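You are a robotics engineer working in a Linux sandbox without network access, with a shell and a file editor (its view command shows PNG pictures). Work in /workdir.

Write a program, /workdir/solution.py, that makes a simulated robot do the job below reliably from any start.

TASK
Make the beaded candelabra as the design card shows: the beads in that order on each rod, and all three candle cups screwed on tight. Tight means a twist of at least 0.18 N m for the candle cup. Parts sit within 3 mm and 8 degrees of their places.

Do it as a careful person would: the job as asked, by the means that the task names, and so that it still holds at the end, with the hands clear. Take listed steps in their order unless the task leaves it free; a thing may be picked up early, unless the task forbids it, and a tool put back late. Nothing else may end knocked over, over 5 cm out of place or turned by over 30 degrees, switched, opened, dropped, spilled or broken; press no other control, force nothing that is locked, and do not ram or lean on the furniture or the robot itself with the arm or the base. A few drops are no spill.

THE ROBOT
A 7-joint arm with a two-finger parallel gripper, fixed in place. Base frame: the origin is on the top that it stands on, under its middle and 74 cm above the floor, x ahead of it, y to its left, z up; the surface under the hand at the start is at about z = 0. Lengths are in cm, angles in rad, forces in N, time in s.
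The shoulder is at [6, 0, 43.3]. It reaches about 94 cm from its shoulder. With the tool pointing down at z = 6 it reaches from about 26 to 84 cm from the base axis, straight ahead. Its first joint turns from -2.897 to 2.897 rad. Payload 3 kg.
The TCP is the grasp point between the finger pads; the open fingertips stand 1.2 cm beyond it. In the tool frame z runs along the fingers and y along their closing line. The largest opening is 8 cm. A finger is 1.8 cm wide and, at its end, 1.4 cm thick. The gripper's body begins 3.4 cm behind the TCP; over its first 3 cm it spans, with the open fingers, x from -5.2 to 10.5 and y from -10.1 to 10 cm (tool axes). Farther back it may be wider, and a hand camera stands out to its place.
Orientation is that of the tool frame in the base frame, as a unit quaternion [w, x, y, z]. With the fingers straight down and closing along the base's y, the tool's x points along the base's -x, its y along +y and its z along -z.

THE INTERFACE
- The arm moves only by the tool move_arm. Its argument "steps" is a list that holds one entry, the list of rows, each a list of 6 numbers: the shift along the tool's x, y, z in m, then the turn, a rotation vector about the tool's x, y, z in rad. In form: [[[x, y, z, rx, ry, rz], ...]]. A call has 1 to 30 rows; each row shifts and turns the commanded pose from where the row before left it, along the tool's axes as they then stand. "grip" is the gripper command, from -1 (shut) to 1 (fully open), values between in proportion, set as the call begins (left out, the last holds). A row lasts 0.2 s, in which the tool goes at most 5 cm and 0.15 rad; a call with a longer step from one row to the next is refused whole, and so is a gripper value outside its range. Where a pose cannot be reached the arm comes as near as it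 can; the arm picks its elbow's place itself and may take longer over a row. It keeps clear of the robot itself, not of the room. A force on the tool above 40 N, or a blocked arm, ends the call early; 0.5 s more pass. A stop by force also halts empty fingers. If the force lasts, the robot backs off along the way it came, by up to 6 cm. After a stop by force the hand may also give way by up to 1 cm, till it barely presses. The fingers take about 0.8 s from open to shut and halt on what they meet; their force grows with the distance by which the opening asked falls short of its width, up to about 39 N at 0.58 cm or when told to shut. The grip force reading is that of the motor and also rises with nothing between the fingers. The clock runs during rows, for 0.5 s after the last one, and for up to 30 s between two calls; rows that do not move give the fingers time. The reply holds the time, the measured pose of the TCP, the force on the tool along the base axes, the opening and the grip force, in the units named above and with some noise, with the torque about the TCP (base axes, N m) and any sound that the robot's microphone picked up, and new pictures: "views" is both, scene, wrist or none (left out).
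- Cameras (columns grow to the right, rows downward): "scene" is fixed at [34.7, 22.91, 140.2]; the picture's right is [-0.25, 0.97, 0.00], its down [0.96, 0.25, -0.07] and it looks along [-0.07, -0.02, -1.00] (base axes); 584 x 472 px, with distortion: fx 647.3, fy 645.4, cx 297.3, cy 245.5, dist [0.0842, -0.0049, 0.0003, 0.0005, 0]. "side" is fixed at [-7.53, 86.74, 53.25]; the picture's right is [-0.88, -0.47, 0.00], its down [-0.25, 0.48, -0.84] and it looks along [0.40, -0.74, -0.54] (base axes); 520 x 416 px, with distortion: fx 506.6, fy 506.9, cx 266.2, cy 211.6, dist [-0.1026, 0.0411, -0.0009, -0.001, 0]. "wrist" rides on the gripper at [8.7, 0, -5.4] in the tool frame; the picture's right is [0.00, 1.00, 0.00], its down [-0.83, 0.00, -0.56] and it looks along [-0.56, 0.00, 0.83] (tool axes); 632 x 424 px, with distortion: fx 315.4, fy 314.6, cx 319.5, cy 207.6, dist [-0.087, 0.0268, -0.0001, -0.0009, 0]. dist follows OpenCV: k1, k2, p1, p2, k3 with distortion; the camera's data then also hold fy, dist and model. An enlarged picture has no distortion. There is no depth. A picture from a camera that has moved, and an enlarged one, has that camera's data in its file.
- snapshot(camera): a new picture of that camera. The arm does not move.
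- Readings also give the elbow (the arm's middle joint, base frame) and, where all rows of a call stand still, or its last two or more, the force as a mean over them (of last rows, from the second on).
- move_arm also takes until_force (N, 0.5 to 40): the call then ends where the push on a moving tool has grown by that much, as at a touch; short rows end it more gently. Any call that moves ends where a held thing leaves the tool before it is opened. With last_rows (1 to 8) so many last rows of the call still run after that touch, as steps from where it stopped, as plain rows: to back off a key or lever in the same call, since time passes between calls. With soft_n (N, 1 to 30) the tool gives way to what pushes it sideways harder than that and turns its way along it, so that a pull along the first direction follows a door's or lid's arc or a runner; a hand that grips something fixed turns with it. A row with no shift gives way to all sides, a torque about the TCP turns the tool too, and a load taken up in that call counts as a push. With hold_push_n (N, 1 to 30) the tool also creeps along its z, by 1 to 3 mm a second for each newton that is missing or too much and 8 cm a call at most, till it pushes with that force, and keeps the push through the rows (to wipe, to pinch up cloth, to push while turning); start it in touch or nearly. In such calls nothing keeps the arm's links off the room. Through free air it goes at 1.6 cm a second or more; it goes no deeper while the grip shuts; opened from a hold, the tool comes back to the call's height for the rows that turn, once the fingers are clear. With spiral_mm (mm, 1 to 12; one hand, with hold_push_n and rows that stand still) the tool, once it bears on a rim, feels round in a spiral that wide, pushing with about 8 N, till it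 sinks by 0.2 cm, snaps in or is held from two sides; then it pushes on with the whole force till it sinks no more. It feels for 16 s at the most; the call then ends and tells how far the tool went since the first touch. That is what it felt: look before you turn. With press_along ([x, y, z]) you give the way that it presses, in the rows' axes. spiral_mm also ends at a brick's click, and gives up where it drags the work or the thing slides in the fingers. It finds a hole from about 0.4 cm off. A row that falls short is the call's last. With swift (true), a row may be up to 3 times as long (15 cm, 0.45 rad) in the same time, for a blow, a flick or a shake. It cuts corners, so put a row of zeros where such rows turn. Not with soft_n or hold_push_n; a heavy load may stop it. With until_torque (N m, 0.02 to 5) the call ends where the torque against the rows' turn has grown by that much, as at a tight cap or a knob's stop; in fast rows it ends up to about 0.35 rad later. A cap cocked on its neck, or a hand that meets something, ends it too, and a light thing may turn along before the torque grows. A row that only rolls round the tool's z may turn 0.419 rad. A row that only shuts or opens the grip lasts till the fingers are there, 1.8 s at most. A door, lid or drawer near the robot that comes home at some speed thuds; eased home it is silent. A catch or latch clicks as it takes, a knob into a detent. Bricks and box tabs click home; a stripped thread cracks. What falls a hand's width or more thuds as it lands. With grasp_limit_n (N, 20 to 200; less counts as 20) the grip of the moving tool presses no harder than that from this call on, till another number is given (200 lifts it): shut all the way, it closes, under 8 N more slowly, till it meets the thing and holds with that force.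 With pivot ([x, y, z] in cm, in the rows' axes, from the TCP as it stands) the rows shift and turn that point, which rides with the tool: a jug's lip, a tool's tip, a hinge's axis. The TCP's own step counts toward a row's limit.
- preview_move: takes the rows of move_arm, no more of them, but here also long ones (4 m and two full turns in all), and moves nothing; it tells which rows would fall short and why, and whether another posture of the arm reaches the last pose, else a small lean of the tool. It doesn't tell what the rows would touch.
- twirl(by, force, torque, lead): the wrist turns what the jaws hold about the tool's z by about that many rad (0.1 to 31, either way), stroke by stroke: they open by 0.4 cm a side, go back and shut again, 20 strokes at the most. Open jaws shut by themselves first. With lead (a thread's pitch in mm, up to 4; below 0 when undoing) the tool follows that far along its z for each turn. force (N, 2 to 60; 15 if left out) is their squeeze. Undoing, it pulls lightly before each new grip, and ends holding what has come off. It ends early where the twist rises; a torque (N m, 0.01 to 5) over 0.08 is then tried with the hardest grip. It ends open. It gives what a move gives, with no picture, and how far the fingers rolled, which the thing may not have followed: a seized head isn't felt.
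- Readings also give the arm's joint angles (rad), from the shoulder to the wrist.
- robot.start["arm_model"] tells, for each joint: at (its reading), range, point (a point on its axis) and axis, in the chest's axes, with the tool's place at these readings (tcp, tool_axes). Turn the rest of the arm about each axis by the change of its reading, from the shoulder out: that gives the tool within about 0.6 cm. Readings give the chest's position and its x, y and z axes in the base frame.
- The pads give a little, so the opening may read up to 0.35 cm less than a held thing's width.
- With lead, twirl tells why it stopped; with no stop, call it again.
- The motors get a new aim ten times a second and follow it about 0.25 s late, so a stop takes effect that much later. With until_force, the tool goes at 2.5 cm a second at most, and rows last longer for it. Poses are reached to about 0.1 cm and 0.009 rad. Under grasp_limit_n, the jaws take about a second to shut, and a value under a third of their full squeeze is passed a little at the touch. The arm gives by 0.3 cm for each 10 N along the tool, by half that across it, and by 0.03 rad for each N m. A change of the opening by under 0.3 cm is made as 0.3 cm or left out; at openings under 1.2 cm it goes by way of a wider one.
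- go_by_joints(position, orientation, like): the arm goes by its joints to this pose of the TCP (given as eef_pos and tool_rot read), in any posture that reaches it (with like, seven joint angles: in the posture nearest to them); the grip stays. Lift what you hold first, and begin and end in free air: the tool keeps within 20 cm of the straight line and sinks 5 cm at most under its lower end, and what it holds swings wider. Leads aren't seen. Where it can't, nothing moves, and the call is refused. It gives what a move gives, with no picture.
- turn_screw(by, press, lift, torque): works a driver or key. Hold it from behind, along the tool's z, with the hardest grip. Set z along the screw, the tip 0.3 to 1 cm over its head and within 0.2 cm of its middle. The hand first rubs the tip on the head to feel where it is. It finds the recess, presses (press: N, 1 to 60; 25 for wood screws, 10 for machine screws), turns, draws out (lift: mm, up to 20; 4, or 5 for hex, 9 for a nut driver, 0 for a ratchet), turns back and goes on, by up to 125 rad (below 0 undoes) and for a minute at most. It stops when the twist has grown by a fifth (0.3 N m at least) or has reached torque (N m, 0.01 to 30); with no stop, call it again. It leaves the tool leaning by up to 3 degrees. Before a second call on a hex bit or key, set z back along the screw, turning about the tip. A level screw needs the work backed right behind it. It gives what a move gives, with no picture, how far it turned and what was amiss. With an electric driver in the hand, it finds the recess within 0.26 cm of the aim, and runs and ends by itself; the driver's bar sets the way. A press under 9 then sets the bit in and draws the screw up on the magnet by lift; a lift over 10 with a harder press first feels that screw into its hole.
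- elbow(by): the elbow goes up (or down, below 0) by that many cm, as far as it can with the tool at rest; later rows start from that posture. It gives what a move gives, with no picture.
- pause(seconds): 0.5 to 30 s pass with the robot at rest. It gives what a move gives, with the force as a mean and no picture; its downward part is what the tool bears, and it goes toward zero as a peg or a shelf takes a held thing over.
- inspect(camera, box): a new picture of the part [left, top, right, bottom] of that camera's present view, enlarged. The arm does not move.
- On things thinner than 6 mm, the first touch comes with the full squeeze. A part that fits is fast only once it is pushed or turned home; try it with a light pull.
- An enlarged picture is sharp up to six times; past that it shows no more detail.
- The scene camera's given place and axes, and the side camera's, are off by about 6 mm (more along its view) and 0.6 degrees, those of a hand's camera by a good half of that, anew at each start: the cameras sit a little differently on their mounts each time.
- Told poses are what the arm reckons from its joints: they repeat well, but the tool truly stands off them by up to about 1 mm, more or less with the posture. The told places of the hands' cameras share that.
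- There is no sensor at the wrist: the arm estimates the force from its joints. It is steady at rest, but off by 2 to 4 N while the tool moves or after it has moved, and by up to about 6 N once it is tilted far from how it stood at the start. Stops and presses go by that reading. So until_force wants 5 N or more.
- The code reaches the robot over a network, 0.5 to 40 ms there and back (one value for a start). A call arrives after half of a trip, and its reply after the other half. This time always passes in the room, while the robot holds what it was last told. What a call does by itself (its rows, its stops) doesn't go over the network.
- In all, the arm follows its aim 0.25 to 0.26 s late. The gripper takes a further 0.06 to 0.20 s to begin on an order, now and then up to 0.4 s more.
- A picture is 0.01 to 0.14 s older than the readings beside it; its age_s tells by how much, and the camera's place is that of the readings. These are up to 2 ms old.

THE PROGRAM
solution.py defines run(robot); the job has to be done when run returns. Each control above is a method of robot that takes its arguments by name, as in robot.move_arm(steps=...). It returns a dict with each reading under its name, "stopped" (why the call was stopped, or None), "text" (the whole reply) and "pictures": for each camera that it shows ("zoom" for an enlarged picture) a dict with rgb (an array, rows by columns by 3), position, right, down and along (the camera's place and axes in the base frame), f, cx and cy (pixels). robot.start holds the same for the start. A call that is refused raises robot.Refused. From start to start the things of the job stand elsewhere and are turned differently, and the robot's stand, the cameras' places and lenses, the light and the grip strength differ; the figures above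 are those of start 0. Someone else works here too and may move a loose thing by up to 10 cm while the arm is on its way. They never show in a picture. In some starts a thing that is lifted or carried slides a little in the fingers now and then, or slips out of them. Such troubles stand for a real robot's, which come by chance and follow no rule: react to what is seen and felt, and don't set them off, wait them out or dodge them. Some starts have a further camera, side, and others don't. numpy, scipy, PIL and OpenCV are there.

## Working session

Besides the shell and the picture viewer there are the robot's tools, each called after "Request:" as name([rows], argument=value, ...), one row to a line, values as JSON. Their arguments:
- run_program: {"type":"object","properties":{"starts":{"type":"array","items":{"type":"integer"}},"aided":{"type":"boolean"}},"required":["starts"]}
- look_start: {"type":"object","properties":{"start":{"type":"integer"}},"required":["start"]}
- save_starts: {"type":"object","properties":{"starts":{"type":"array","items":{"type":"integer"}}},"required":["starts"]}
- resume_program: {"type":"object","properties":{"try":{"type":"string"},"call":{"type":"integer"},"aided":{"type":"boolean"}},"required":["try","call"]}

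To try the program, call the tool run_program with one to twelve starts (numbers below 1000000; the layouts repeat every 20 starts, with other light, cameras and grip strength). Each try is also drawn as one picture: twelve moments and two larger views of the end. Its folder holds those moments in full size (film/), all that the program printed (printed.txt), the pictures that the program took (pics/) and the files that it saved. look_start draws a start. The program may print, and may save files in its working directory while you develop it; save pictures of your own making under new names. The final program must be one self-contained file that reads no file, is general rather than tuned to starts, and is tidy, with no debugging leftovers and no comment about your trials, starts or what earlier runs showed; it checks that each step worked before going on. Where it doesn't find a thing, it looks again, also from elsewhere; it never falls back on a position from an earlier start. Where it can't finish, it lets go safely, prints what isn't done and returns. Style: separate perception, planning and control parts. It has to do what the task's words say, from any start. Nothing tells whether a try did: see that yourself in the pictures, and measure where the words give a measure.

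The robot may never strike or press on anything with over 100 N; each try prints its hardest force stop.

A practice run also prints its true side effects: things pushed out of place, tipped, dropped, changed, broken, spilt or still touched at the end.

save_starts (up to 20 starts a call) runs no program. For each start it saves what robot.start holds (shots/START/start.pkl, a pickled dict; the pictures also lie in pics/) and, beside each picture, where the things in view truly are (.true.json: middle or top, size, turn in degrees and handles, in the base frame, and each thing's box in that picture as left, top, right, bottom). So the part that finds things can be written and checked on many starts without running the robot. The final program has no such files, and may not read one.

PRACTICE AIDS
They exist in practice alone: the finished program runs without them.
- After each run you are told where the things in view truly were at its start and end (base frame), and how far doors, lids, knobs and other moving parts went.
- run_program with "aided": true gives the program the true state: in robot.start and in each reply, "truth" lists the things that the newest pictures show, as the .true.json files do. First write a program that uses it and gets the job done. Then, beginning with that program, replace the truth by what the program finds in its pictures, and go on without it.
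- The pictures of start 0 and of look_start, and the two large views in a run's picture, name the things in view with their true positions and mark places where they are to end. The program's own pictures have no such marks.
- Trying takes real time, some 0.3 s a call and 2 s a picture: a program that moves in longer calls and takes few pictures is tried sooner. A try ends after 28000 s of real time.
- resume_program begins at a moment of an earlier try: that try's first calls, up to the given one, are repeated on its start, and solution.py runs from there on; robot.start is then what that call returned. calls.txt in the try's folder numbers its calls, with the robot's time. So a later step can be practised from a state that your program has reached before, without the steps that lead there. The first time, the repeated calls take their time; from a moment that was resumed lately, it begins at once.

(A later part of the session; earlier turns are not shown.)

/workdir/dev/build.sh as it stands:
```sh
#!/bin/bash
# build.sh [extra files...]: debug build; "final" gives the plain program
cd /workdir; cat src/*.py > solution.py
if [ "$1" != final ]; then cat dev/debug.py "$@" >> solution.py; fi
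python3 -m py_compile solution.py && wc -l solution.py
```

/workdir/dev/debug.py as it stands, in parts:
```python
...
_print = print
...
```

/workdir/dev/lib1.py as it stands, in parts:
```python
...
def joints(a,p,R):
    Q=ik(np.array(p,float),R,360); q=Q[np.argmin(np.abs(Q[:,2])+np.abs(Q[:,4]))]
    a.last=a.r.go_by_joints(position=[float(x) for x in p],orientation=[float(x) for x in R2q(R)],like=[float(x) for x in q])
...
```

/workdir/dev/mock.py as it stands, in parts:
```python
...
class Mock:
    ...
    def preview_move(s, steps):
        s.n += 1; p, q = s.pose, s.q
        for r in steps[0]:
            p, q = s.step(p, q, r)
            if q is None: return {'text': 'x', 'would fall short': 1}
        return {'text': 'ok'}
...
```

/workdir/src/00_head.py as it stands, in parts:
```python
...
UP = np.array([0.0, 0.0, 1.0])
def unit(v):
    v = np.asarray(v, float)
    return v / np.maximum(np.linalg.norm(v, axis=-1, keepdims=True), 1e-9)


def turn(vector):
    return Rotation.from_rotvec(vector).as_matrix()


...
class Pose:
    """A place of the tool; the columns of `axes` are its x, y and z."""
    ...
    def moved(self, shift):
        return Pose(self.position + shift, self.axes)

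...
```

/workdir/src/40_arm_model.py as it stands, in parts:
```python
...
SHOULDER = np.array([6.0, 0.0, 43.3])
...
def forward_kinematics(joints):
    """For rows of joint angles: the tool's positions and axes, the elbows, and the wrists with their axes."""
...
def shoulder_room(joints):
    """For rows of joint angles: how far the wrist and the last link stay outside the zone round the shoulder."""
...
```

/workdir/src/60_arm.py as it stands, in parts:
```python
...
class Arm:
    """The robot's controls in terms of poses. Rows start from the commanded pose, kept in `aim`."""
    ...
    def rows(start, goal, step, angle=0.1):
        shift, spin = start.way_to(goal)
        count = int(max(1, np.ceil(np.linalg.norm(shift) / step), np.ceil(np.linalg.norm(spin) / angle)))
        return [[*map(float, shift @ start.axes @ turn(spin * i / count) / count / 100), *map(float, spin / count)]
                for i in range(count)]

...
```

```bash
cd /workdir; awk -F'[][ ]' '$2>=770 && $2<=1260' runs/040_start45/printed.txt | grep -v -E "15.93\]|stroke (.|1.|2[0-4])\." | cut -c1-250
```

```text
[775 866s] d109 fit cup n1 c [40.62 40.69 18.4 ] d [ 0.04 -0.01 -0.09] ax [-0.01 -0.02  1.  ] sc 2.72 0.3s
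[775 866s] hold [ 0.09 -0.02  0.66] [-0.06  0.   -1.  ] was [0.05 0.   0.62] [-0.09 -0.   -1.  ] gap 2.44
[775 866s] plan_threading [31.24  6.35 12.47] yaw 83 pitch -4 roll 0 cost 1.5 q [ 0.8  0.2 -0.7  2.7 -2.6 -0.4  1.2] 0.0s
[775 866s] plan_threading [31.24  6.35 12.47] yaw 83 pitch -4 roll 0 cost 1.5 q [ 0.8  0.2 -0.7  2.7 -2.6 -0.4  1.2] 0.0s
[784 878s] d110 rod [31.22  6.52 10.4 ] sc 0.50 free 
[787 881s] d111 rod [31.21  6.47 10.4 ] sc 0.50 free [31.21  6.51 10.38]
[789 882s] d112 fit cup n1 c [32.68  5.96 15.21] d [ 0.01  0.03 -0.01] ax [0.01 0.   1.  ] sc 2.65 0.3s
[789 882s] hold [ 0.08 -0.03  0.66] [-0.06 -0.01 -1.  ] was [ 0.09 -0.02  0.66] [-0.06  0.   -1.  ] gap 2.44
[793 888s] creep False left [-0.01  0.02 -0.25] of -0.90 F [-0.8, -0.3, 2.0] tilt 0.005
[797 894s] creep False left [ 0.08  0.05 -0.43] of -0.90 F [1.2, -3.2, -1.4] tilt 0.005
[801 899s] !! move_arm [31.12, 6.5, 15.98] [0.6, 0.2, -1.4] 3.74 ['out of reach, approached as far as the arm can: row 1 (row 1: joint 4 at its end (1 is at the shoulder); short by 1.3 cm and 0.0 rad)']
[802 901s] plan_turning [31.21  6.49 12.94] yaw 80 pitch -6 roll 0 cost 1.5 q [ 0.4  0.2 -0.4  2.7 -2.6 -0.3  1.3] 0.1s
[803 901s] !! move_arm [31.12, 6.5, 15.98] [0.6, 0.1, -1.4] 3.74 ['out of reach, approached as far as the arm can: row 1 (row 1: joint 4 at its end (1 is at the shoulder); short by 1.6 cm and 0.0 rad)']
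[805 903s] !! move_arm [32.38, 6.74, 15.94] [-0.9, 0.6, 0.2] 3.74 ['out of reach, approached as far as the arm can: row 1 (row 1: joint 4 at its end (1 is at the shoulder); short by 1.6 cm and 0.0 rad)']
[806 903s] !! move_arm [32.41, 6.82, 15.92] [-0.4, 0.5, 1.8] 3.74 ["out of reach, approached as far as the arm can: row 1 (row 1: the arm would meet the robot's body; short by 1.4 cm and 0.0 rad)"]
[812 908s] plan_turning [31.21  6.49 12.94] yaw -120 pitch 0 roll 0 cost 1.6 q [-0.5  0.3  0.9  2.7  2.6 -0.4 -0.1] 0.1s
[822 916s] plan_turning [31.21  6.49 12.94] yaw 50 pitch -6 roll 0 cost 2.3 q [-1.9 -0.3  1.8  2.8 -2.1 -0.4  1.2] 0.2s
[823 916s] !! preview_move None None None ['would fall short: row 1 (row 1: joint 4 at its end (1 is at the shoulder); short by 2.0 cm and 0.035 rad; another posture of the arm reaches the last pose)']
[833 923s] plan_turning [31.21  6.49 12.94] yaw -150 pitch 12 roll 0 cost 2.1 q [-0.7  0.1  0.7  2.8 -2.5 -0.1 -1.1] 0.2s
[843 930s] plan_turning [31.21  6.49 12.94] yaw 110 pitch 6 roll 0 cost 2.6 q [ 1.4  0.4 -1.3  2.7 -2.4 -0.4  0.7] 0.2s
[853 938s] plan_turning [31.21  6.49 12.94] yaw 20 pitch -6 roll 0 cost 2.7 q [ 2.2 -0.3 -1.7  2.8  2.1 -0.3 -2. ] 0.1s
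[863 945s] plan_turning [31.21  6.49 12.94] yaw -90 pitch 6 roll 0 cost 3.3 q [ 0.4  0.2 -0.4  2.7 -2.6 -0.4 -2. ] 0.1s
[873 953s] plan_turning [31.21  6.49 12.94] yaw -70 pitch -6 roll 0 cost 3.4 q [ 0.3  0.2  0.1  2.6  2.8 -0.4 -1.1] 0.5s
[884 961s] plan_turning [31.21  6.49 12.94] yaw -150 pitch 12 roll 0 cost 3.6 q [ 0.8 -0.1 -0.2  3.   1.8 -0.   1.4] 0.6s
[894 969s] plan_turning [31.21  6.49 12.94] yaw 50 pitch -6 roll 0 cost 3.9 q [-1.   0.4  1.5  2.8  2.1 -0.4 -2.5] 0.6s
[895 969s] !! preview_move None None None ['would fall short: row 1 (row 1: joint 4 at its end (1 is at the shoulder); short by 2.0 cm and 0.035 rad; another posture of the arm reaches the last pose)']
[905 977s] plan_turning [31.21  6.49 12.94] yaw -50 pitch 18 roll 0 cost 3.8 q [-0.2 -0.2  0.4  3.   0.7  0.5  0.4] 0.8s
[915 985s] plan_turning [31.21  6.49 12.94] yaw 70 pitch 18 roll 0 cost 4.1 q [ 0.2 -0.1  0.1  3.  -0.5  0.5 -0.5] 0.9s
[925 993s] plan_turning [31.21  6.49 12.94] yaw 120 pitch -6 roll 0 cost 4.3 q [-2.6 -0.2  2.6  2.6 -2.6 -0.4  0.6] 0.8s
[935 1001s] plan_turning [31.21  6.49 12.94] yaw -120 pitch 12 roll 0 cost 4.3 q [ 2.5 -0.1 -2.6  2.7 -2.6 -0.2 -1.7] 0.8s
[945 1009s] plan_turning [31.21  6.49 12.94] yaw -30 pitch -12 roll 0 cost 4.4 q [ 1.2  0.1 -0.7  2.7  2.7 -0.2 -1.6] 0.8s
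[955 1017s] plan_turning [31.21  6.49 12.94] yaw 180 pitch 6 roll 0 cost 4.6 q [ 1.4  0.3 -1.4  2.8 -2.2 -0.3 -0.9] 0.8s
[966 1026s] plan_turning [31.21  6.49 12.94] yaw 30 pitch 12 roll 0 cost 4.8 q [ 1.  -0.2 -0.9  3.  -0.5  0.5  0.1] 0.7s
[976 1033s] plan_turning [31.21  6.49 12.94] yaw 90 pitch -18 roll 0 cost 4.8 q [-0.6  0.2  0.4  2.7 -2.5 -0.4  0.8] 0.8s
[986 1041s] plan_turning [31.21  6.49 12.94] yaw 10 pitch -6 roll 0 cost 5.1 q [ 2.3 -0.3 -1.7  2.8  2.1 -0.3 -1.8] 0.7s
[996 1049s] plan_turning [31.21  6.49 12.94] yaw 150 pitch 6 roll 0 cost 5.2 q [-1.6 -0.4  1.6  2.8 -2.1 -0.4 -0.4] 0.7s
[1006 1057s] plan_turning [31.21  6.49 12.94] yaw -30 pitch -12 roll 0 cost 5.5 q [-2.  -0.1  2.6  2.8  2.5 -0.2 -1.4] 0.9s
[1016 1065s] plan_turning [31.21  6.49 12.94] yaw -90 pitch 6 roll 0 cost 5.6 q [-0.8  0.3  1.1  2.7  2.7 -0.4 -0.9] 1.0s
[1026 1074s] plan_turning [31.21  6.49 12.94] yaw 60 pitch 18 roll 0 cost 5.7 q [ 2.5  0.3 -2.   3.   0.2  0.5 -0.8] 1.0s
[1027 1074s] !! preview_move None None None ["would fall short: row 1, 2, 3, 4, 5 (row 1: the arm would meet the robot's body; short by 0.4 cm and 0.087 rad; another posture of the arm reaches the last pose)"]
[1037 1082s] plan_turning [31.21  6.49 12.94] yaw 140 pitch -18 roll 0 cost 5.8 q [ 0.3 -0.1 -0.1  3.   0.5  0.5 -2.7] 0.9s
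[1048 1091s] plan_turning [31.21  6.49 12.94] yaw 80 pitch -18 roll 0 cost 6.0 q [ 0.4  0.2 -0.7  2.9 -1.9 -0.5  0.2] 1.0s
[1058 1099s] plan_turning [31.21  6.49 12.94] yaw -40 pitch 18 roll 0 cost 6.0 q [-0.7 -0.2  0.9  3.   0.8  0.6  0.2] 0.9s
[1068 1107s] plan_turning [31.21  6.49 12.94] yaw -70 pitch -6 roll 0 cost 6.3 q [ 0.3  0.2  0.2  2.6  2.7 -0.4 -1.1] 0.9s
[1078 1115s] plan_turning [31.21  6.49 12.94] yaw 40 pitch -12 roll 0 cost 6.4 q [ 2.2 -0.1 -2.4  2.9 -2.1 -0.1  1.3] 0.9s
[1082 1118s] d113 fit cup n1 c [31.35  6.3  12.1 ] d [ 0.14 -0.19 -0.09] ax [-0.02  0.    1.  ] sc 2.84 0.1s
[1085 1123s] creep True left [-0.01  0.    0.09] of 0.00 F [0.5, -0.6, 0.6] tilt 0.008
[1199 1269s] stroke 25.9 free 0.75 20 0 False [31.12  6.26 12.9 ] [-1.4  0.6  1.1  2.9 -2.2  0.5  1.6] F ([-0.2, 0.2, 0.5], 0.04, 21.6, '')
[1204 1276s] stroke 27.0 free 0.75 20 0 False [31.13  6.25 12.9 ] [-1.4  0.6  1.1  2.9 -2.2  0.5  1.6] F ([1.2, -2.8, -0.1], 0.16, 22.3, '')
[1211 1281s] IDLE -0.01 [-0.05  0.02  0.03 -0.04 -0.01]
[1225 1291s] WRING 0.30 idle -0.01 N 22 [ 0.17  0.31  0.26  0.2   0.09 -0.04 -0.1   0.16  0.28  0.36  0.34  0.22  0.28]
[1231 1296s] IDLE -0.04 [ 0.04 -0.03 -0.08 -0.01 -0.1 ]
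[1231 1296s] stroke 27.9 free 0.75 200 1 False [31.14  6.24 12.9 ] [-1.4  0.6  1.1  2.9 -2.1  0.6  1.7] F ([0.7, -0.3, 0.1], -0.1, 0.1, '')
[1233 1300s] plan_turning [31.29  6.26 11.1 ] yaw 50 pitch -12 roll 0 cost 7.4 q [ 2.5 -0.1 -2.6  2.8 -2.4 -0.2  1.5] 0.3s
[1234 1300s] !! move_arm [31.24, 6.26, 16.45] [0.6, -1.1, 0.7] 5.59 ["stopped in row 1: the arm was blocked (arm near the robot's body); the commanded pose is now the measured one"]
[1238 1306s] REFUSED go_by_joints it found no way there; nothing moved
[1238 1306s] plan_turning [31.29  6.26 11.1 ] yaw -110 pitch 18 roll 0 cost 7.5 q [-0.6  0.1  0.3  2.9 -2.  -0.3 -2.7] 0.3s
[1248 1319s] d114 fit cup n1 c [31.29  6.32 11.82] d [0.   0.06 0.02] ax [0.01 0.01 1.  ] sc 3.18 0.1s
[1249 1319s] !! preview_move None None None ["would fall short: row 1, 13, 14, 15, 16, 17, 18 (row 1: the arm would meet the robot's body; short by 3.9 cm and 0.0 rad; another posture of the arm reaches the last pose)"]
[1252 1322s] plan_turning [31.29  6.31 11.1 ] yaw -130 pitch 12 roll 0 cost 8.3 q [ 2.  -0.2 -1.7  2.8  2.6 -0.2 -0.1] 0.2s
[1256 1326s] d115 fit cup n1 c [31.32  6.22 11.79] d [ 0.03 -0.09 -0.01] ax [0.01 0.01 1.  ] sc 3.22 0.1s
[1259 1331s] creep True left [0.01 0.03 0.03] of 0.00 F [-0.3, 0.7, 1.1] tilt 0.003
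```

```bash
cd /workdir; cat src/40_arm_model.py; grep -n "def step_outward" -B2 -A16 src/50_plans.py; grep -n "def plan_transit" -B32 -A45 src/50_plans.py
```

```text
# ======================================================================================
# Planning
# ======================================================================================

SHOULDER = np.array([6.0, 0.0, 43.3])
UPPER_ARM, FOREARM, ELBOW_OFFSET, WRIST_OFFSET, HAND_LENGTH = 31.6, 38.4, 8.25, 8.8, 20.7
JOINT_LOW = np.array([-2.862, -1.728, -2.862, 0.105, -2.862, -0.576, -3.648])
JOINT_HIGH = np.array([2.862, 1.728, 2.862, 3.037, 2.862, 3.124, 2.077])
COLUMN_RADIUS, LINK_RADIUS = 8.5, 6.5
DOWN = np.diag([-1.0, 1.0, -1.0])
TOOL_X, TOOL_Y, TOOL_Z = np.eye(3)
FINGER_REACH = 1.15
CAMERA_PLACE = np.array([8.7, 0.0, -5.4])


Links = namedtuple("Links", "positions axes elbows wrists wrist_axes")


def forward_kinematics(joints):
    """For rows of joint angles: the tool's positions and axes, the elbows, and the wrists with their axes."""
    steps = [turn(np.outer(joints[:, i], TOOL_Y if i % 2 else TOOL_Z)) for i in range(7)]
    upper = steps[0] @ steps[1] @ steps[2]
    elbows = SHOULDER + upper @ [ELBOW_OFFSET, 0, UPPER_ARM]
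    fore = upper @ steps[3]
    wrists = elbows + fore @ [-ELBOW_OFFSET, 0, FOREARM]
    hand = fore @ steps[4] @ steps[5]
    return Links(wrists + hand @ [-WRIST_OFFSET, 0, HAND_LENGTH], hand @ steps[6], elbows, wrists, hand[..., 1])


def shoulder_room(joints):
    """For rows of joint angles: how far the wrist and the last link stay outside the zone round the shoulder."""
    links, axis = forward_kinematics(joints), turn(np.outer(joints[:, 0], UP)) @ TOOL_Y
    points = np.array([links.wrists + side * links.wrist_axes for side in (-5, 5)]
                      + [links.positions - back * links.axes[..., 2] for back in (12, 17, 22, 27)]) - SHOULDER
    distances = np.linalg.norm(points - np.clip(np.sum(points * axis, -1, keepdims=True), -6, 6) * axis, axis=-1)
    return np.minimum(distances[:2].min(0) - 15.0, distances[2:].min(0) - 13.5)


def inverse_kinematics(pose, count=120):
    """Rows of joint angles that reach a pose, for evenly spread angles of the last joint."""
    q7 = np.linspace(JOINT_LOW[6], JOINT_HIGH[6], count)
    x6, z6 = np.outer(np.cos(q7), pose.axes[:, 0]) - np.outer(np.sin(q7), pose.axes[:, 1]), pose.axes[:, 2]
    y6 = np.cross(z6, x6)
    wrist = pose.position - HAND_LENGTH * z6 + WRIST_OFFSET * x6 - SHOULDER
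    upper, fore = np.hypot(UPPER_ARM, ELBOW_OFFSET), np.hypot(FOREARM, ELBOW_OFFSET)
    rows = []
    with np.errstate(invalid="ignore", divide="ignore"):
        q4 = (np.arccos((np.sum(wrist ** 2, 1) - upper ** 2 - fore ** 2) / (2 * upper * fore))
              + np.arctan2(ELBOW_OFFSET, UPPER_ARM) + np.arctan2(ELBOW_OFFSET, FOREARM))
        wrist_x = ELBOW_OFFSET * (np.cos(q4) - 1) - UPPER_ARM * np.sin(q4)
        wrist_z = ELBOW_OFFSET * np.sin(q4) + UPPER_ARM * np.cos(q4) + FOREARM
        a, b = wrist @ z6, -np.sum(wrist * x6, 1)
        for branch in (1, -1):
            q6 = (np.arctan2(b, a) + branch * np.arccos(wrist_z / np.hypot(a, b)) + 1.8) % (2 * np.pi) - 1.8
            z5 = np.outer(np.cos(q6), z6) - np.sin(q6)[:, None] * x6
            x5, x4 = np.cross(y6, z5), (wrist - wrist_z[:, None] * z5) / wrist_x[:, None]
            y4 = np.cross(z5, x4)
            q5 = np.arctan2(np.sum(x5 * y4, 1), np.sum(x5 * x4, 1))
            z3 = np.cos(q4)[:, None] * z5 - np.sin(q4)[:, None] * x4
            for lean in (1, -1):
                q1 = np.arctan2(lean * z3[:, 1], lean * z3[:, 0])
                y2 = np.column_stack([-np.sin(q1), np.cos(q1), 0 * q1])
                q3 = np.arctan2(-np.sum(y4 * np.cross(y2, z3), 1), np.sum(y4 * y2, 1))
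                rows.append(np.column_stack([q1, lean * np.arccos(z3[:, 2]), q3, q4, q5, q6, q7]))
        rows = np.concatenate(rows)
        return rows[np.all((rows > JOINT_LOW) & (rows < JOINT_HIGH), 1)]


def box_points(low, high, step):
    """Points on the faces of a box in the tool frame, but for the face toward the wrist."""
    ranges = [np.linspace(a, b, int(np.ceil((b - a) / s)) + 1) for a, b, s in zip(low, high, (step, step, 1.5 * step))]
    points = np.stack(np.meshgrid(*ranges), -1).reshape(-1, 3)
    return points[np.any(np.isclose(points, low)[:, :2], 1) | np.any(np.isclose(points, high), 1)]


def hand_body():
    """Points on the gripper's body, its camera and the last link, in the tool frame."""
    boxes = (((-3.2, -10.2, -10.5), (3.2, 10.2, -3.4)), ((-5.2, -1.7, -9.5), (-3.2, 1.7, -4.2)),
             ((7.0, -1.7, -9.0), (11.6, 1.7, -4.4)), ((3.2, -1.0, -11.5), (8.5, 1.0, -5.5)),
             ((-4.0, 4.0, -16.0), (4.0, 8.8, -11.0)))
    link = [(4.7 * np.cos(a), 4.7 * np.sin(a), z) for a in np.arange(0, 6.2, 0.4) for z in np.arange(-25.5, -10, 3)]
    return np.concatenate([box_points(low, high, 1.61) for low, high in boxes] + [link])


@lru_cache(None)
def finger_points(opening):
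    one = np.concatenate([box_points((-0.9, 0, -1.0), (0.9, 1.4, FINGER_REACH), 0.72),
                          box_points((-1.05, 0, -3.4), (1.05, 2.4, -1.4), 1.2)]) + TOOL_Y * opening / 2
    return np.concatenate([one, one * [1, -1, 1]])


BODY_POINTS = hand_body()


369-
370-
371:def step_outward(world, pose):
372-    """A pose a short, level and free way further from the shoulder."""
373-    shifts = 3 * turn(np.outer([0, 0.5, -0.5, 1.0, -1.0], UP)) @ unit((pose.position - SHOULDER) * [1, 1, 0])
374-    rooms = path_clearance(world, pose.position + shifts, np.tile(pose.axes, (len(shifts), 1, 1))) if world else 0
375-    return pose.moved(shifts[np.argmax(np.minimum(rooms, 1.0))])
376-
377-
378-def tightness(world, path):
379-    """How far a path of joint angles falls short of ample room; only near its ends may it be as tight as they are."""
380-    positions, axes = forward_kinematics(path)[:2]
381-    over_base = np.where(world.base.outside(positions[:, :2]) < 18, positions[:, 2] - world.transit_height + 3.5, 9)
382-    rooms = np.min([path_clearance(world, positions, axes), world.link_room(path) + 1.5, over_base], 0)
383-    ample = np.min([room + 0.25 * np.linalg.norm(positions - end, axis=1) for room, end in (
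384-        (rooms[0], positions[0]), (max(rooms[-1], -SLACKS[-1]), positions[-1]))], 0, initial=3)
385-    return np.inf if np.any(rooms < np.minimum(ample, 1.5) - 0.3) else np.max(ample - rooms, initial=0)
386-
387-
362-def posture_above(pose, joints, height):
363-    """The joint angles after a straight rise to a height, or None if the arm cannot follow all the way."""
364-    for level in np.append(np.arange(pose.position[2], height, 3.0)[1:], height):
365-        joints = nearest_posture(pose.raised_to(level), joints)
366-        if joints is None or shoulder_room(joints[None])[0] < -0.5:
367-            return None
368-    return joints
369-
370-
371-def step_outward(world, pose):
372-    """A pose a short, level and free way further from the shoulder."""
373-    shifts = 3 * turn(np.outer([0, 0.5, -0.5, 1.0, -1.0], UP)) @ unit((pose.position - SHOULDER) * [1, 1, 0])
374-    rooms = path_clearance(world, pose.position + shifts, np.tile(pose.axes, (len(shifts), 1, 1))) if world else 0
375-    return pose.moved(shifts[np.argmax(np.minimum(rooms, 1.0))])
376-
377-
378-def tightness(world, path):
379-    """How far a path of joint angles falls short of ample room; only near its ends may it be as tight as they are."""
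380-    positions, axes = forward_kinematics(path)[:2]
381-    over_base = np.where(world.base.outside(positions[:, :2]) < 18, positions[:, 2] - world.transit_height + 3.5, 9)
382-    rooms = np.min([path_clearance(world, positions, axes), world.link_room(path) + 1.5, over_base], 0)
383-    ample = np.min([room + 0.25 * np.linalg.norm(positions - end, axis=1) for room, end in (
384-        (rooms[0], positions[0]), (max(rooms[-1], -SLACKS[-1]), positions[-1]))], 0, initial=3)
385-    return np.inf if np.any(rooms < np.minimum(ample, 1.5) - 0.3) else np.max(ample - rooms, initial=0)
386-
387-
388-def arch(first, last, bulge):
389-    """Joint angles from the first to the last, which leave the even way by a bulge in the middle."""
390-    share = np.linspace(0, 1, int(np.abs(last - first).max() / SWING_STEP) + 2 + bulge.any())[:, None]
391-    return np.clip(first + share * (last - first) + np.sin(np.pi * share) * bulge, JOINT_LOW, JOINT_HIGH)
392-
393-
394:def plan_transit(world, start, now, goal, joints):
395-    """The poses above start and goal between which the joints can turn freely and the angles on the way, or None."""
396-    best, least = None, np.inf
397-    for rise in (0, 3, 6, 10, 14, 18):
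398-        height = world.transit_height + rise
399-        first = now if start.position[2] > height - 0.5 else posture_above(start, now, height)
400-        last = posture_above(goal, joints, height)
401-        if first is None or last is None:
402-            continue
403-        for bulge in BULGES:
404-            cost = 0.05 * rise + 1.5 * np.linalg.norm(bulge)
405-            if cost > least:
406-                break
407-            stops = arch(first, last, bulge)
408-            path = np.vstack([first, joint_path(stops, 0.06)])
409-            cost += max(1.9 - shoulder_room(path).min(), 0)
410-            if cost < least and (cost := cost + tightness(world, path)) < least:
411-                best, least = (start.raised_to(height), goal.raised_to(height), stops[1:]), cost
412-    return best
413-
414-
415-def survey_poses():
416-    """Two arcs of places from which the hand camera sees the whole table."""
417-    arcs = [(a, 22, 0, 14) for a in range(-80, 101, 15)] + [(a, 46, np.pi, 19) for a in range(100, -81, -20)]
418-    for azimuth, reach, facing, pitch in arcs:
419-        heading = turn(UP * np.radians(azimuth))
420-        axes = heading @ turn(UP * facing) @ turn(TOOL_Y * np.radians(pitch)) @ DOWN
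421-        yield Pose(SHOULDER + heading @ [reach, 0, -1.3] - axes @ CAMERA_PLACE, axes)
422-
423-
```

```bash
cd /workdir; cat > tmp/x_trap2.py <<'EOF'


def run(robot):
    arm = Arm(robot); p = arm.pose
    _print('pos', p.position, 'q', arm.joints, 'room', shoulder_room(arm.joints[None]), 'elbow', robot.start['elbow'])
    L = forward_kinematics(arm.joints[None]); _print('wrist', L.wrists, 'axes', p.axes)
    out = unit((p.position - SHOULDER) * [1, 1, 0]); side = np.cross(UP, out)
    def about(point, vec): return Pose(point + turn(vec) @ (p.position - point), turn(vec) @ p.axes)
    c = dict(up=p.moved(3 * UP), out=p.moved(3 * out), upout=p.moved(3 * out + 2 * UP), left=p.moved(3 * side), right=p.moved(-3 * side),
             swing=about(SHOULDER, -0.1 * side), swing2=about(SHOULDER, -0.2 * side), swingout=about(SHOULDER, -0.1 * side).moved(2 * out))
    for n, v in dict(side=side, out=out, up=UP).items():
        for s in (0.15, -0.15): c['tilt %s %+.2f' % (n, s)] = about(p.position, s * v)
    for n, g in c.items():
        t = robot.preview_move(steps=[arm.rows(p, g, 1.5, 0.05)])['text']
        _print(n, '->', t[:200].replace('\n', ' | '))
    for by in (3, -6):
        try:
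            r = robot.elbow(by=by); _print('elbow', by, r['eef_pos'], r['joint angles'], r['stopped'], r['text'][-150:].replace('\n', ' | '))
            arm.reading = r; arm.aim = arm.pose
            for n in ('up', 'out', 'swing'):
                _print(n, '->', robot.preview_move(steps=[arm.rows(p, c[n], 1.5, 0.05)])['text'][:200].replace('\n', ' | '))
        except robot.Refused as e: _print('elbow refused', e)
EOF
bash dev/build.sh tmp/x_trap2.py
```

```text
2209 solution.py
```

Request:
resume_program(try="040_start45", call=810)

```text
start 45: the program ran to its end; ended at 909 s after 22 calls; force stops 0; side effects: none; picture: runs/041_start45/film.png
truly, at the start (base frame, cm): candelabra base middle [34.5, 14.1, 7.5], turned -114.0 degrees; spacer bead middle [31.5, 42.0, 1.3], turned -84.0 degrees; round bead middle [26.5, 43.6, 2.1], turned 130.0 degrees; barrel bead middle [35.0, 48.0, 2.1], turned -137.0 degrees; spacer bead middle [32.1, 34.3, 1.3], turned 76.0 degrees; spacer bead middle [26.7, -16.9, 1.3], turned 94.0 degrees; round bead middle [29.8, -22.2, 2.1], turned -118.0 degrees; barrel bead middle [25.9, -6.6, 2.1], turned 174.0 degrees; spacer bead middle [41.6, -9.3, 1.3], turned 169.0 degrees; spacer bead middle [41.3, -21.6, 1.3], turned 119.0 degrees; round bead middle [18.0, 50.3, 1.3], turned -139.0 degrees; disc bead middle [25.8, -11.5, 1.4], turned 22.0 degrees; barrel bead middle [39.5, 33.2, 2.1], turned -121.0 degrees; disc bead middle [33.8, -11.9, 1.4], turned -29.0 degrees; round bead middle [27.7, 35.5, 2.1], turned -79.0 degrees; spacer bead middle [33.4, -2.1, 0.5], turned 63.0 degrees
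truly, at the end (base frame, cm): candelabra base middle [34.5, 14.1, 7.5], turned -114.0 degrees; spacer bead middle [38.0, 21.9, 3.1], turned -3.0 degrees; round bead middle [31.0, 6.3, 4.8], turned -60.0 degrees; barrel bead middle [34.6, 14.0, 8.4], turned 72.0 degrees; spacer bead middle [31.1, 6.3, 9.1], turned -162.0 degrees; spacer bead middle [34.5, 14.0, 13.7], turned -6.0 degrees; round bead middle [38.0, 21.8, 4.8], turned 4.0 degrees; barrel bead middle [38.0, 21.8, 7.3], turned -14.0 degrees; spacer bead middle [37.9, 21.8, 9.1], turned -132.0 degrees; spacer bead middle [34.6, 14.1, 3.0], turned -80.0 degrees; round bead middle [34.5, 14.0, 12.0], turned -173.0 degrees; disc bead middle [34.5, 14.1, 10.2], turned -37.0 degrees; barrel bead middle [31.1, 6.4, 7.3], turned 56.0 degrees; disc bead middle [34.6, 14.1, 6.5], turned 142.0 degrees; round bead middle [34.5, 14.1, 4.7], turned -122.0 degrees; spacer bead middle [31.1, 6.3, 3.1], turned 72.0 degrees
rm reaches the last pose)
swing -> would fall short: row 1, 2, 3 (row 1: the arm would meet the robot's body; short by 1.3 cm and 0.035 rad; another posture of the arm reaches the last pose)
swing2 -> would fall short: row 1, 2, 3, 4, 5, 6 (row 1: the arm would meet the robot's body; short by 1.3 cm and 0.035 rad; another posture of the arm reaches the last pose)
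swingout -> would fall short: row 1, 2, 3, 4 (row 1: the arm would meet the robot's body; short by 1.3 cm and 0.017 rad; another posture of the arm reaches the last pose)
tilt side +0.15 -> every row is in reach
tilt side -0.15 -> every row is in reach
tilt out +0.15 -> would fall short: row 1, 2, 3 (row 1: the arm would meet the robot's body; short by 0.0 cm and 0.052 rad; another posture of the arm reaches the last pose)
tilt out -0.15 -> every row is in reach
tilt up +0.15 -> would fall short: row 1, 2, 3 (row 1: the arm would meet the robot's body; short by 0.0 cm and 0.052 rad; another posture of the arm reaches the last pose)
tilt up -0.15 -> every row is in reach
elbow 3 [32.12, 6.7, 16.09] [-0.382, 0.073, 0.305, 3.039, -1.033, -0.033, 0.061] None ut of reach, approached as far as the arm can: row 1 | chest position: [0.0, 0.0, 43.32] | chest axes: [[1.0, 0.0, 0.0], [0.0, 1.0, 0.0], [0.0, 0.0, 1.0]]
up -> would fall short: row 1, 2 (row 1: joint 4 at its end (1 is at the shoulder); short by 1.5 cm and 0.0 rad; another posture of the arm reaches the last pose)
out -> would fall short: row 1, 2 (row 1: the arm would meet the robot's body; short by 1.5 cm and 0.0 rad; another posture of the arm reaches the last pose)
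swing -> would fall short: row 1, 2, 3 (row 1: the arm would meet the robot's body; short by 1.3 cm and 0.035 rad; another posture of the arm reaches the last pose)
elbow -6 [32.12, 6.7, 16.09] [-0.382, 0.073, 0.305, 3.039, -1.033, -0.033, 0.061] None ut of reach, approached as far as the arm can: row 1 | chest position: [0.0, 0.0, 43.32] | chest axes: [[1.0, 0.0, 0.0], [0.0, 1.0, 0.0], [0.0, 0.0, 1.0]]
up -> would fall short: row 1, 2 (row 1: joint 4 at its end (1 is at the shoulder); short by 1.5 cm and 0.0 rad; another posture of the arm reaches the last pose)
out -> would fall short: row 1, 2 (row 1: the arm would meet the robot's body; short by 1.5 cm and 0.0 rad; another posture of the arm reaches the last pose)
swing -> would fall short: row 1, 2, 3 (row 1: the arm would meet the robot's body; short by 1.3 cm and 0.035 rad; another posture of the arm reaches the last pose)
```

```bash
cd /workdir; head -12 runs/041_start45/printed.txt | cut -c1-220; sed -n 1,140p src/50_plans.py
```

```text
pos [32.12  6.7  16.09] q [-0.38  0.07  0.3   3.04 -1.03 -0.03  0.06] room [0.92] elbow [16.4, -1.51, 74.2]
wrist [[25.89 -1.39 36.14]] axes [[-0.62 -0.78  0.05]
 [-0.78  0.63  0.05]
 [-0.07 -0.01 -1.  ]]
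up -> would fall short: row 1, 2 (row 1: joint 4 at its end (1 is at the shoulder); short by 1.5 cm and 0.0 rad; another posture of the arm reaches the last pose)
out -> would fall short: row 1, 2 (row 1: the arm would meet the robot's body; short by 1.5 cm and 0.0 rad; another posture of the arm reaches the last pose)
upout -> would fall short: row 1, 2, 3 (row 1: joint 4 at its end (1 is at the shoulder); short by 1.2 cm and 0.0 rad; another posture of the arm reaches the last pose)
left -> every row is in reach
right -> would fall short: row 1, 2, 3 (row 1: the arm would meet the robot's body; short by 1.0 cm and 0.0 rad; another posture of the arm reaches the last pose)
swing -> would fall short: row 1, 2, 3 (row 1: the arm would meet the robot's body; short by 1.3 cm and 0.035 rad; another posture of the arm reaches the last pose)
swing2 -> would fall short: row 1, 2, 3, 4, 5, 6 (row 1: the arm would meet the robot's body; short by 1.3 cm and 0.035 rad; another posture of the arm reaches the last pose)
swingout -> would fall short: row 1, 2, 3, 4 (row 1: the arm would meet the robot's body; short by 1.3 cm and 0.017 rad; another posture of the arm reaches the last pose)
BEAD_PITCHES = np.radians([-36, -24, -12, -6, 0, 6, 12, 24, 36])    # how the tool may lean against a hole
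CUP_PITCHES = np.radians([-18, -12, -6, 0, 6, 12, 18])
OPENING_MARGIN = 0.45
HOPELESS = 25.0                         # the cost of a step for which there is no plan
HALF_STROKE = 0.55                      # how far the hand turns either way while it screws a cup on
SLACKS = (0, 0.8, 2, 4)                 # how far the hand may enter the clutter's hull, tried in turn
SWING_STEP = 0.8                        # the most that a joint turns in one call
BULGES = np.array(sorted(product([0], (0, -0.25, 0.25, -0.5, 0.5), [0], (0, -0.25, 0.25, -0.5, 0.6), [0],
                                 (0, -0.4, 0.4), [0]), key=np.linalg.norm))     # detours of the joints
ROD_VIEWS = np.array([[0, -3.0, 7.5], [0, 1.5, 5.5]])       # where the camera sights a tip, in the tool frame


def pitches_for(kind):
    return CUP_PITCHES if kind == "cup" else BEAD_PITCHES


@dataclass
class Hold:
    """How a part sits between the fingers, in the tool frame. The axis points toward the wrist."""
    kind: str
    centre: np.ndarray
    axis: np.ndarray

    @property
    def threadable(self):
        return angle_between(self.axis, -TOOL_Z) < pitches_for(self.kind)[-1] + 0.12 and abs(self.axis[1]) < 0.35

    @property
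    def mouth(self):
        """The lower end of its hole."""
        return self.centre - SHAPES[self.kind].below * self.axis

    @staticmethod
    def pitched(kind, pitch):
        return Hold(kind, 0.7 * TOOL_Z, np.array([np.sin(pitch), 0, -np.cos(pitch)]))

    @staticmethod
    def of(kind, pose, centre, axis):
        axis = axis @ pose.axes
        return Hold(kind, pose.to_tool(centre), -axis if kind != "cup" and axis[2] > 0 else axis)


@dataclass
class Plan:
    """A pose to come down to from above, and the joint angles with which to set out."""
    pose: Pose
    joints: np.ndarray = None
    cost: float = 0.0
    shift: np.ndarray = None        # for a slide: how far the hand goes on from there


def crowding(room, least, ample):
    """A cost that grows from nothing at ample room and is infinite below the least."""
    return np.where(room < least, np.inf, 3 * ramp(room, ample, least) ** 2)


def posture_costs(world, joints):
    """How awkward rows of joint angles are."""
    margin = np.minimum(joints - JOINT_LOW, JOINT_HIGH - joints)
    return (crowding(margin, 0.02, np.array([0.3, 0.3, 0.3, 0.1, 0.3, 0.2, 0.8])).sum(1) / 2
            + crowding(world.link_room(joints), -1.0, 3.0) + 1.5 * crowding(shoulder_room(joints), 0.0, 3.5)
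            + crowding(forward_kinematics(joints).elbows[:, 2], 35, 60)
            + 0.35 * np.abs(joints[:, 2]) + 0.2 * np.abs(joints[:, 4]))


def choose_posture(world, pose, now, refused, height):
    """The best joint angles above a pose from which the arm can sink to it, and their cost."""
    low, high = inverse_kinematics(pose), inverse_kinematics(pose.raised_to(max(height, world.transit_height)))
    if not len(low) or not len(high):
        return None, np.inf
    change = np.abs(high[:, None] - low)[..., [0, 2, 4, 5, 6]].sum(-1)
    costs = np.min(posture_costs(world, low) + 0.2 * change + np.where(change > 3.5, np.inf, 0), 1)
    costs += 0.5 * posture_costs(world, high) + 0.04 * np.abs(high - now).sum(1)
    for plan in refused:
        if plan.joints is not None and np.linalg.norm(plan.pose.position - pose.position) < 4:
            costs += 1.5 * ramp(np.abs(high - plan.joints)[:, :5].max(1), 1.0, 0.3)
    return high[np.argmin(costs)], costs.min()


def best_plan(world, positions, axes, costs, opening, target, now, refused, height=0.0):
    """The cheapest of many poses, counting the room for the hand and the posture of the arm."""
    for plan in refused:
        near = np.linalg.norm(positions - plan.pose.position, axis=1) < 3
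        costs = costs + near * ramp(turn_between(axes, plan.pose.axes), 0.6, 0.15) * (4 if plan.joints is None else 0.7)
    order = np.argsort(costs)
    best, postures, bound = Plan(None, None, np.inf), {}, np.inf
    for batch in np.array_split(order, np.arange(300, len(order), 300)):
        if not costs[batch[0]] < bound:
            break
        beside, below, by_edge = world.finger_room(positions[batch], axes[batch], opening, target)
        totals = costs[batch] + crowding(beside, 0.08, 0.9) + 0.15 * crowding(below, 0.08, 0.5) + 2 * (by_edge < 0)
        batch, totals = batch[totals < bound], totals[totals < bound]
        if len(batch):
            totals += crowding(world.body_room(positions[batch], axes[batch]), 0.3, 2.2)
        for i in np.argsort(totals):
            if not totals[i] < bound:
                break
            pose = Pose(positions[batch[i]], axes[batch[i]])
            key = np.rint(np.append(pose.axes * 6, pose.position / 4)).astype(int).tobytes()
            if key not in postures:
                postures[key] = choose_posture(world, pose, now, refused, height)
            joints, cost = postures[key]
            if totals[i] + cost < best.cost:
                best = Plan(pose, joints, totals[i] + cost)
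            bound = best.cost - 0.3 - 0.7 * min(min(c for _, c in postures.values()), 3)
    return best if best.pose else None


def with_least_slack(world, slacks, planner):
    """The plan that enters the clutter's hull no further than it must."""
    for slack in slacks:
        plan = planner(world.with_slack(slack))
        if plan:
            return replace(plan, cost=plan.cost + 2 * slack)
    return None


def grasp_frames(part):
    """Tool axes that close on a part across its hole or, where it lies on its side, any way."""
    level = unit(np.cross(part.axis, UP)) if part.axis[2] < 0.9995 else TOOL_X
    spin = np.radians(np.arange(0, 360, 5))
    closing = turn(np.outer(spin, part.axis)) @ level
    if part.kind in ("teal", "green") and part.axis[2] < 0.9:
        closing = np.concatenate([closing, turn(np.outer(spin[::2], UP)) @ level])
    if part.kind == "blue" and part.axis[2] < 0.35:
        closing = np.concatenate([closing, [part.axis, -part.axis]])
    closing = closing[np.abs(closing[:, 2]) < 0.45]
    steepest = unit(closing * closing[:, 2:] - UP)
    along_hole = np.arctan2(np.cross(steepest, closing) @ part.axis, -steepest @ part.axis)
    leans = np.column_stack([np.tile(np.radians(np.arange(-55, 56, 5)), (len(closing), 1)), along_hole])[..., None]
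    z = np.cos(leans) * steepest[:, None] + np.sin(leans) * np.cross(closing, steepest)[:, None]
    y = np.broadcast_to(closing[:, None], z.shape)
    frames = np.stack([np.cross(y, z), y, z], -1).reshape(-1, 3, 3)
    return frames[frames[:, 2, 2] < -0.5]


def grasp_opening(kind):
    return 2 * (max(SHAPES[kind].radius, SHAPES[kind].above) + OPENING_MARGIN)
```

```bash
cd /workdir; awk -F'[][ ]' '$2>=428 && $2<=486' runs/040_start41/printed.txt | cut -c1-200; grep -n "def path_clearance" -A12 src/50_plans.py; grep -n "def plan_threading" -A22 src/50_plans.py
```

```text
[433 491s] d039 fit gold n1 c [22.92 -8.99  0.99] d [-0.08  0.01  0.54] ax [-0.58 -0.06  0.81] sc 2.32 0.4s
[433 491s] plan_grasp [22.6  -9.02  1.89] yaw -166 pitch 0 roll 6 cost 8.5 q [-0.5 -0.   0.3  2.9  2.7 -0.2 -0. ] 0.2s
[434 492s] plan_grasp [22.6  -9.02  1.89] yaw -166 pitch 0 roll 6 cost 10.0 q [-0.5 -0.   0.3  2.9  2.7 -0.2 -0. ] 0.2s
[446 512s] d040 fit gold n2 c [22.94 -9.07  1.04] d [ 0.03 -0.04 -0.  ] ax [-0.6  -0.01  0.8 ] sc 2.12 0.6s
[446 512s] plan_grasp [22.62 -9.01  1.88] yaw -167 pitch 0 roll 9 cost 9.0 q [-0.3 -0.   0.3  3.   2.4 -0.2  0.5] 0.1s
[449 517s] creep True left [ 0.03  0.02 -0.04] of 0.00 F [-0.6, 2.4, 0.7] tilt 0.005
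[453 521s] !! move_arm [22.55, -8.77, 14.29] [-2.2, 1.6, -0.2] 2.15 ["out of reach, approached as far as the arm can: row 4 (row 4: the arm would meet the robot's body; short by 2.2 cm and 0.0 rad)"]
[455 523s] d041 fit gold n1 c [22.45 -9.04 12.91] d [-0.39 -0.21 -0.58] ax [-0.4  -0.07  0.91] sc 1.03 0.5s
[455 523s] hold [-0.17  0.01  1.4 ] [-0.4   0.12 -0.91] was [0.27 0.   0.81] [-0.59 -0.   -0.81] gap 2.15
[455 523s] plan_threading [37.02 23.55  9.45] yaw -149 pitch -24 roll 7 cost 0.5 q [ 0.6  0.2  0.   2.5 -0.1  0.9 -2.9] 0.0s
[455 523s] plan_threading [37.02 23.55  9.45] yaw -149 pitch -24 roll 7 cost 0.5 q [ 0.6  0.2  0.   2.5 -0.1  0.9 -2.9] 0.0s
[456 523s] !! move_arm [22.56, -8.78, 14.29] [-2.2, 1.5, -0.1] 2.15 ["out of reach, approached as far as the arm can: row 1 (row 1: the arm would meet the robot's body; short by 2.4 cm and 0.0 rad)"]
[467 536s] d042 rod [36.41 23.   10.4 ] sc 0.50 free 
[470 540s] d043 rod [36.44 22.97 10.4 ] sc 0.49 free [36.51 23.04 10.46]
[472 540s] d044 fit gold n1 c [36.68 25.41 14.17] d [0.07 0.03 0.12] ax [0.01 0.11 0.99] sc 1.18 0.5s
[472 540s] hold [-0.21  0.04  1.31] [-0.35  0.02 -0.94] was [-0.17  0.01  1.4 ] [-0.4   0.12 -0.91] gap 2.15
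[476 547s] creep False left [-0.03 -0.01 -0.29] of -2.60 F [-1.2, 3.0, 1.4] tilt 0.006
[480 553s] creep False left [ 0.02  0.03 -0.58] of -2.60 F [-0.5, 2.7, 1.0] tilt 0.006
[485 557s] d045 fit gold n1 c [35.98 23.45  3.36] d [-0.48  0.45  0.31] ax [ 0.26 -0.21  0.94] sc -0.10 0.2s
[485 557s] Setback: the gold bead is not to be seen on the second outer rod
345:def path_clearance(world, positions, axes):
346-    """For the poses along a path: the room that the hand and a load in it have."""
347-    return np.min([world.body_room(positions, axes), *world.finger_room(positions, axes, 4.0),
348-                   world.distance(positions + 2 * axes[..., 2])], 0)
349-
350-
351-def nearest_posture(pose, like):
352-    joints = inverse_kinematics(pose, 240)
353-    return joints[np.argmin(np.sum((joints - like) ** 2, 1))] if len(joints) else None
354-
355-
356-def joint_path(stops, step):
357-    """Joint angles from the first stop through the others, with no joint turning more than a step between two."""
268:def plan_threading(world, rod, hold, now, refused):
269-    """The pose in which to let go of a part on a rod."""
270-    deepest = min(rod.bare - 0.15, 2.6) if hold.kind != "cup" else rod.bare
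271-    depths = np.array([d for d in (deepest, 1.8, 1.1) if d <= deepest])
272-    axes = upright_frames(hold, 7.5)
273-    positions = (rod.tip - axes @ hold.mouth)[:, None] - depths[:, None] * UP
274-    costs = np.tile(0.6 * (deepest - depths), len(axes))
275-    for tip in ROD_VIEWS:
276-        costs += np.repeat(crowding(world.body_room(rod.tip - axes @ tip, axes), 0.3, 1.5), len(depths))
277-    positions, axes = positions.reshape(-1, 3), np.repeat(axes, len(depths), 0)
278-    if hold.kind == "cup":
279-        costs += sweep_costs(world, positions, axes)
280-    return best_plan(world, positions, axes, costs, grasp_opening(hold.kind), rod, now, refused,
281-                     rod.tip[2] + ROD_VIEWS[0, 2])
282-
283-
284-def onward_costs(world, rod, now, refused):
285-    """For each pitch at which the rod's next part may be held: the cost of threading it."""
286-    kind = rod.top_part.kind
287-    plans = [plan_threading(world, rod, Hold.pitched(kind, pitch), now, refused) for pitch in pitches_for(kind)]
288-    return np.array([min(plan.cost, HOPELESS) if plan else HOPELESS for plan in plans])
289-
290-
```

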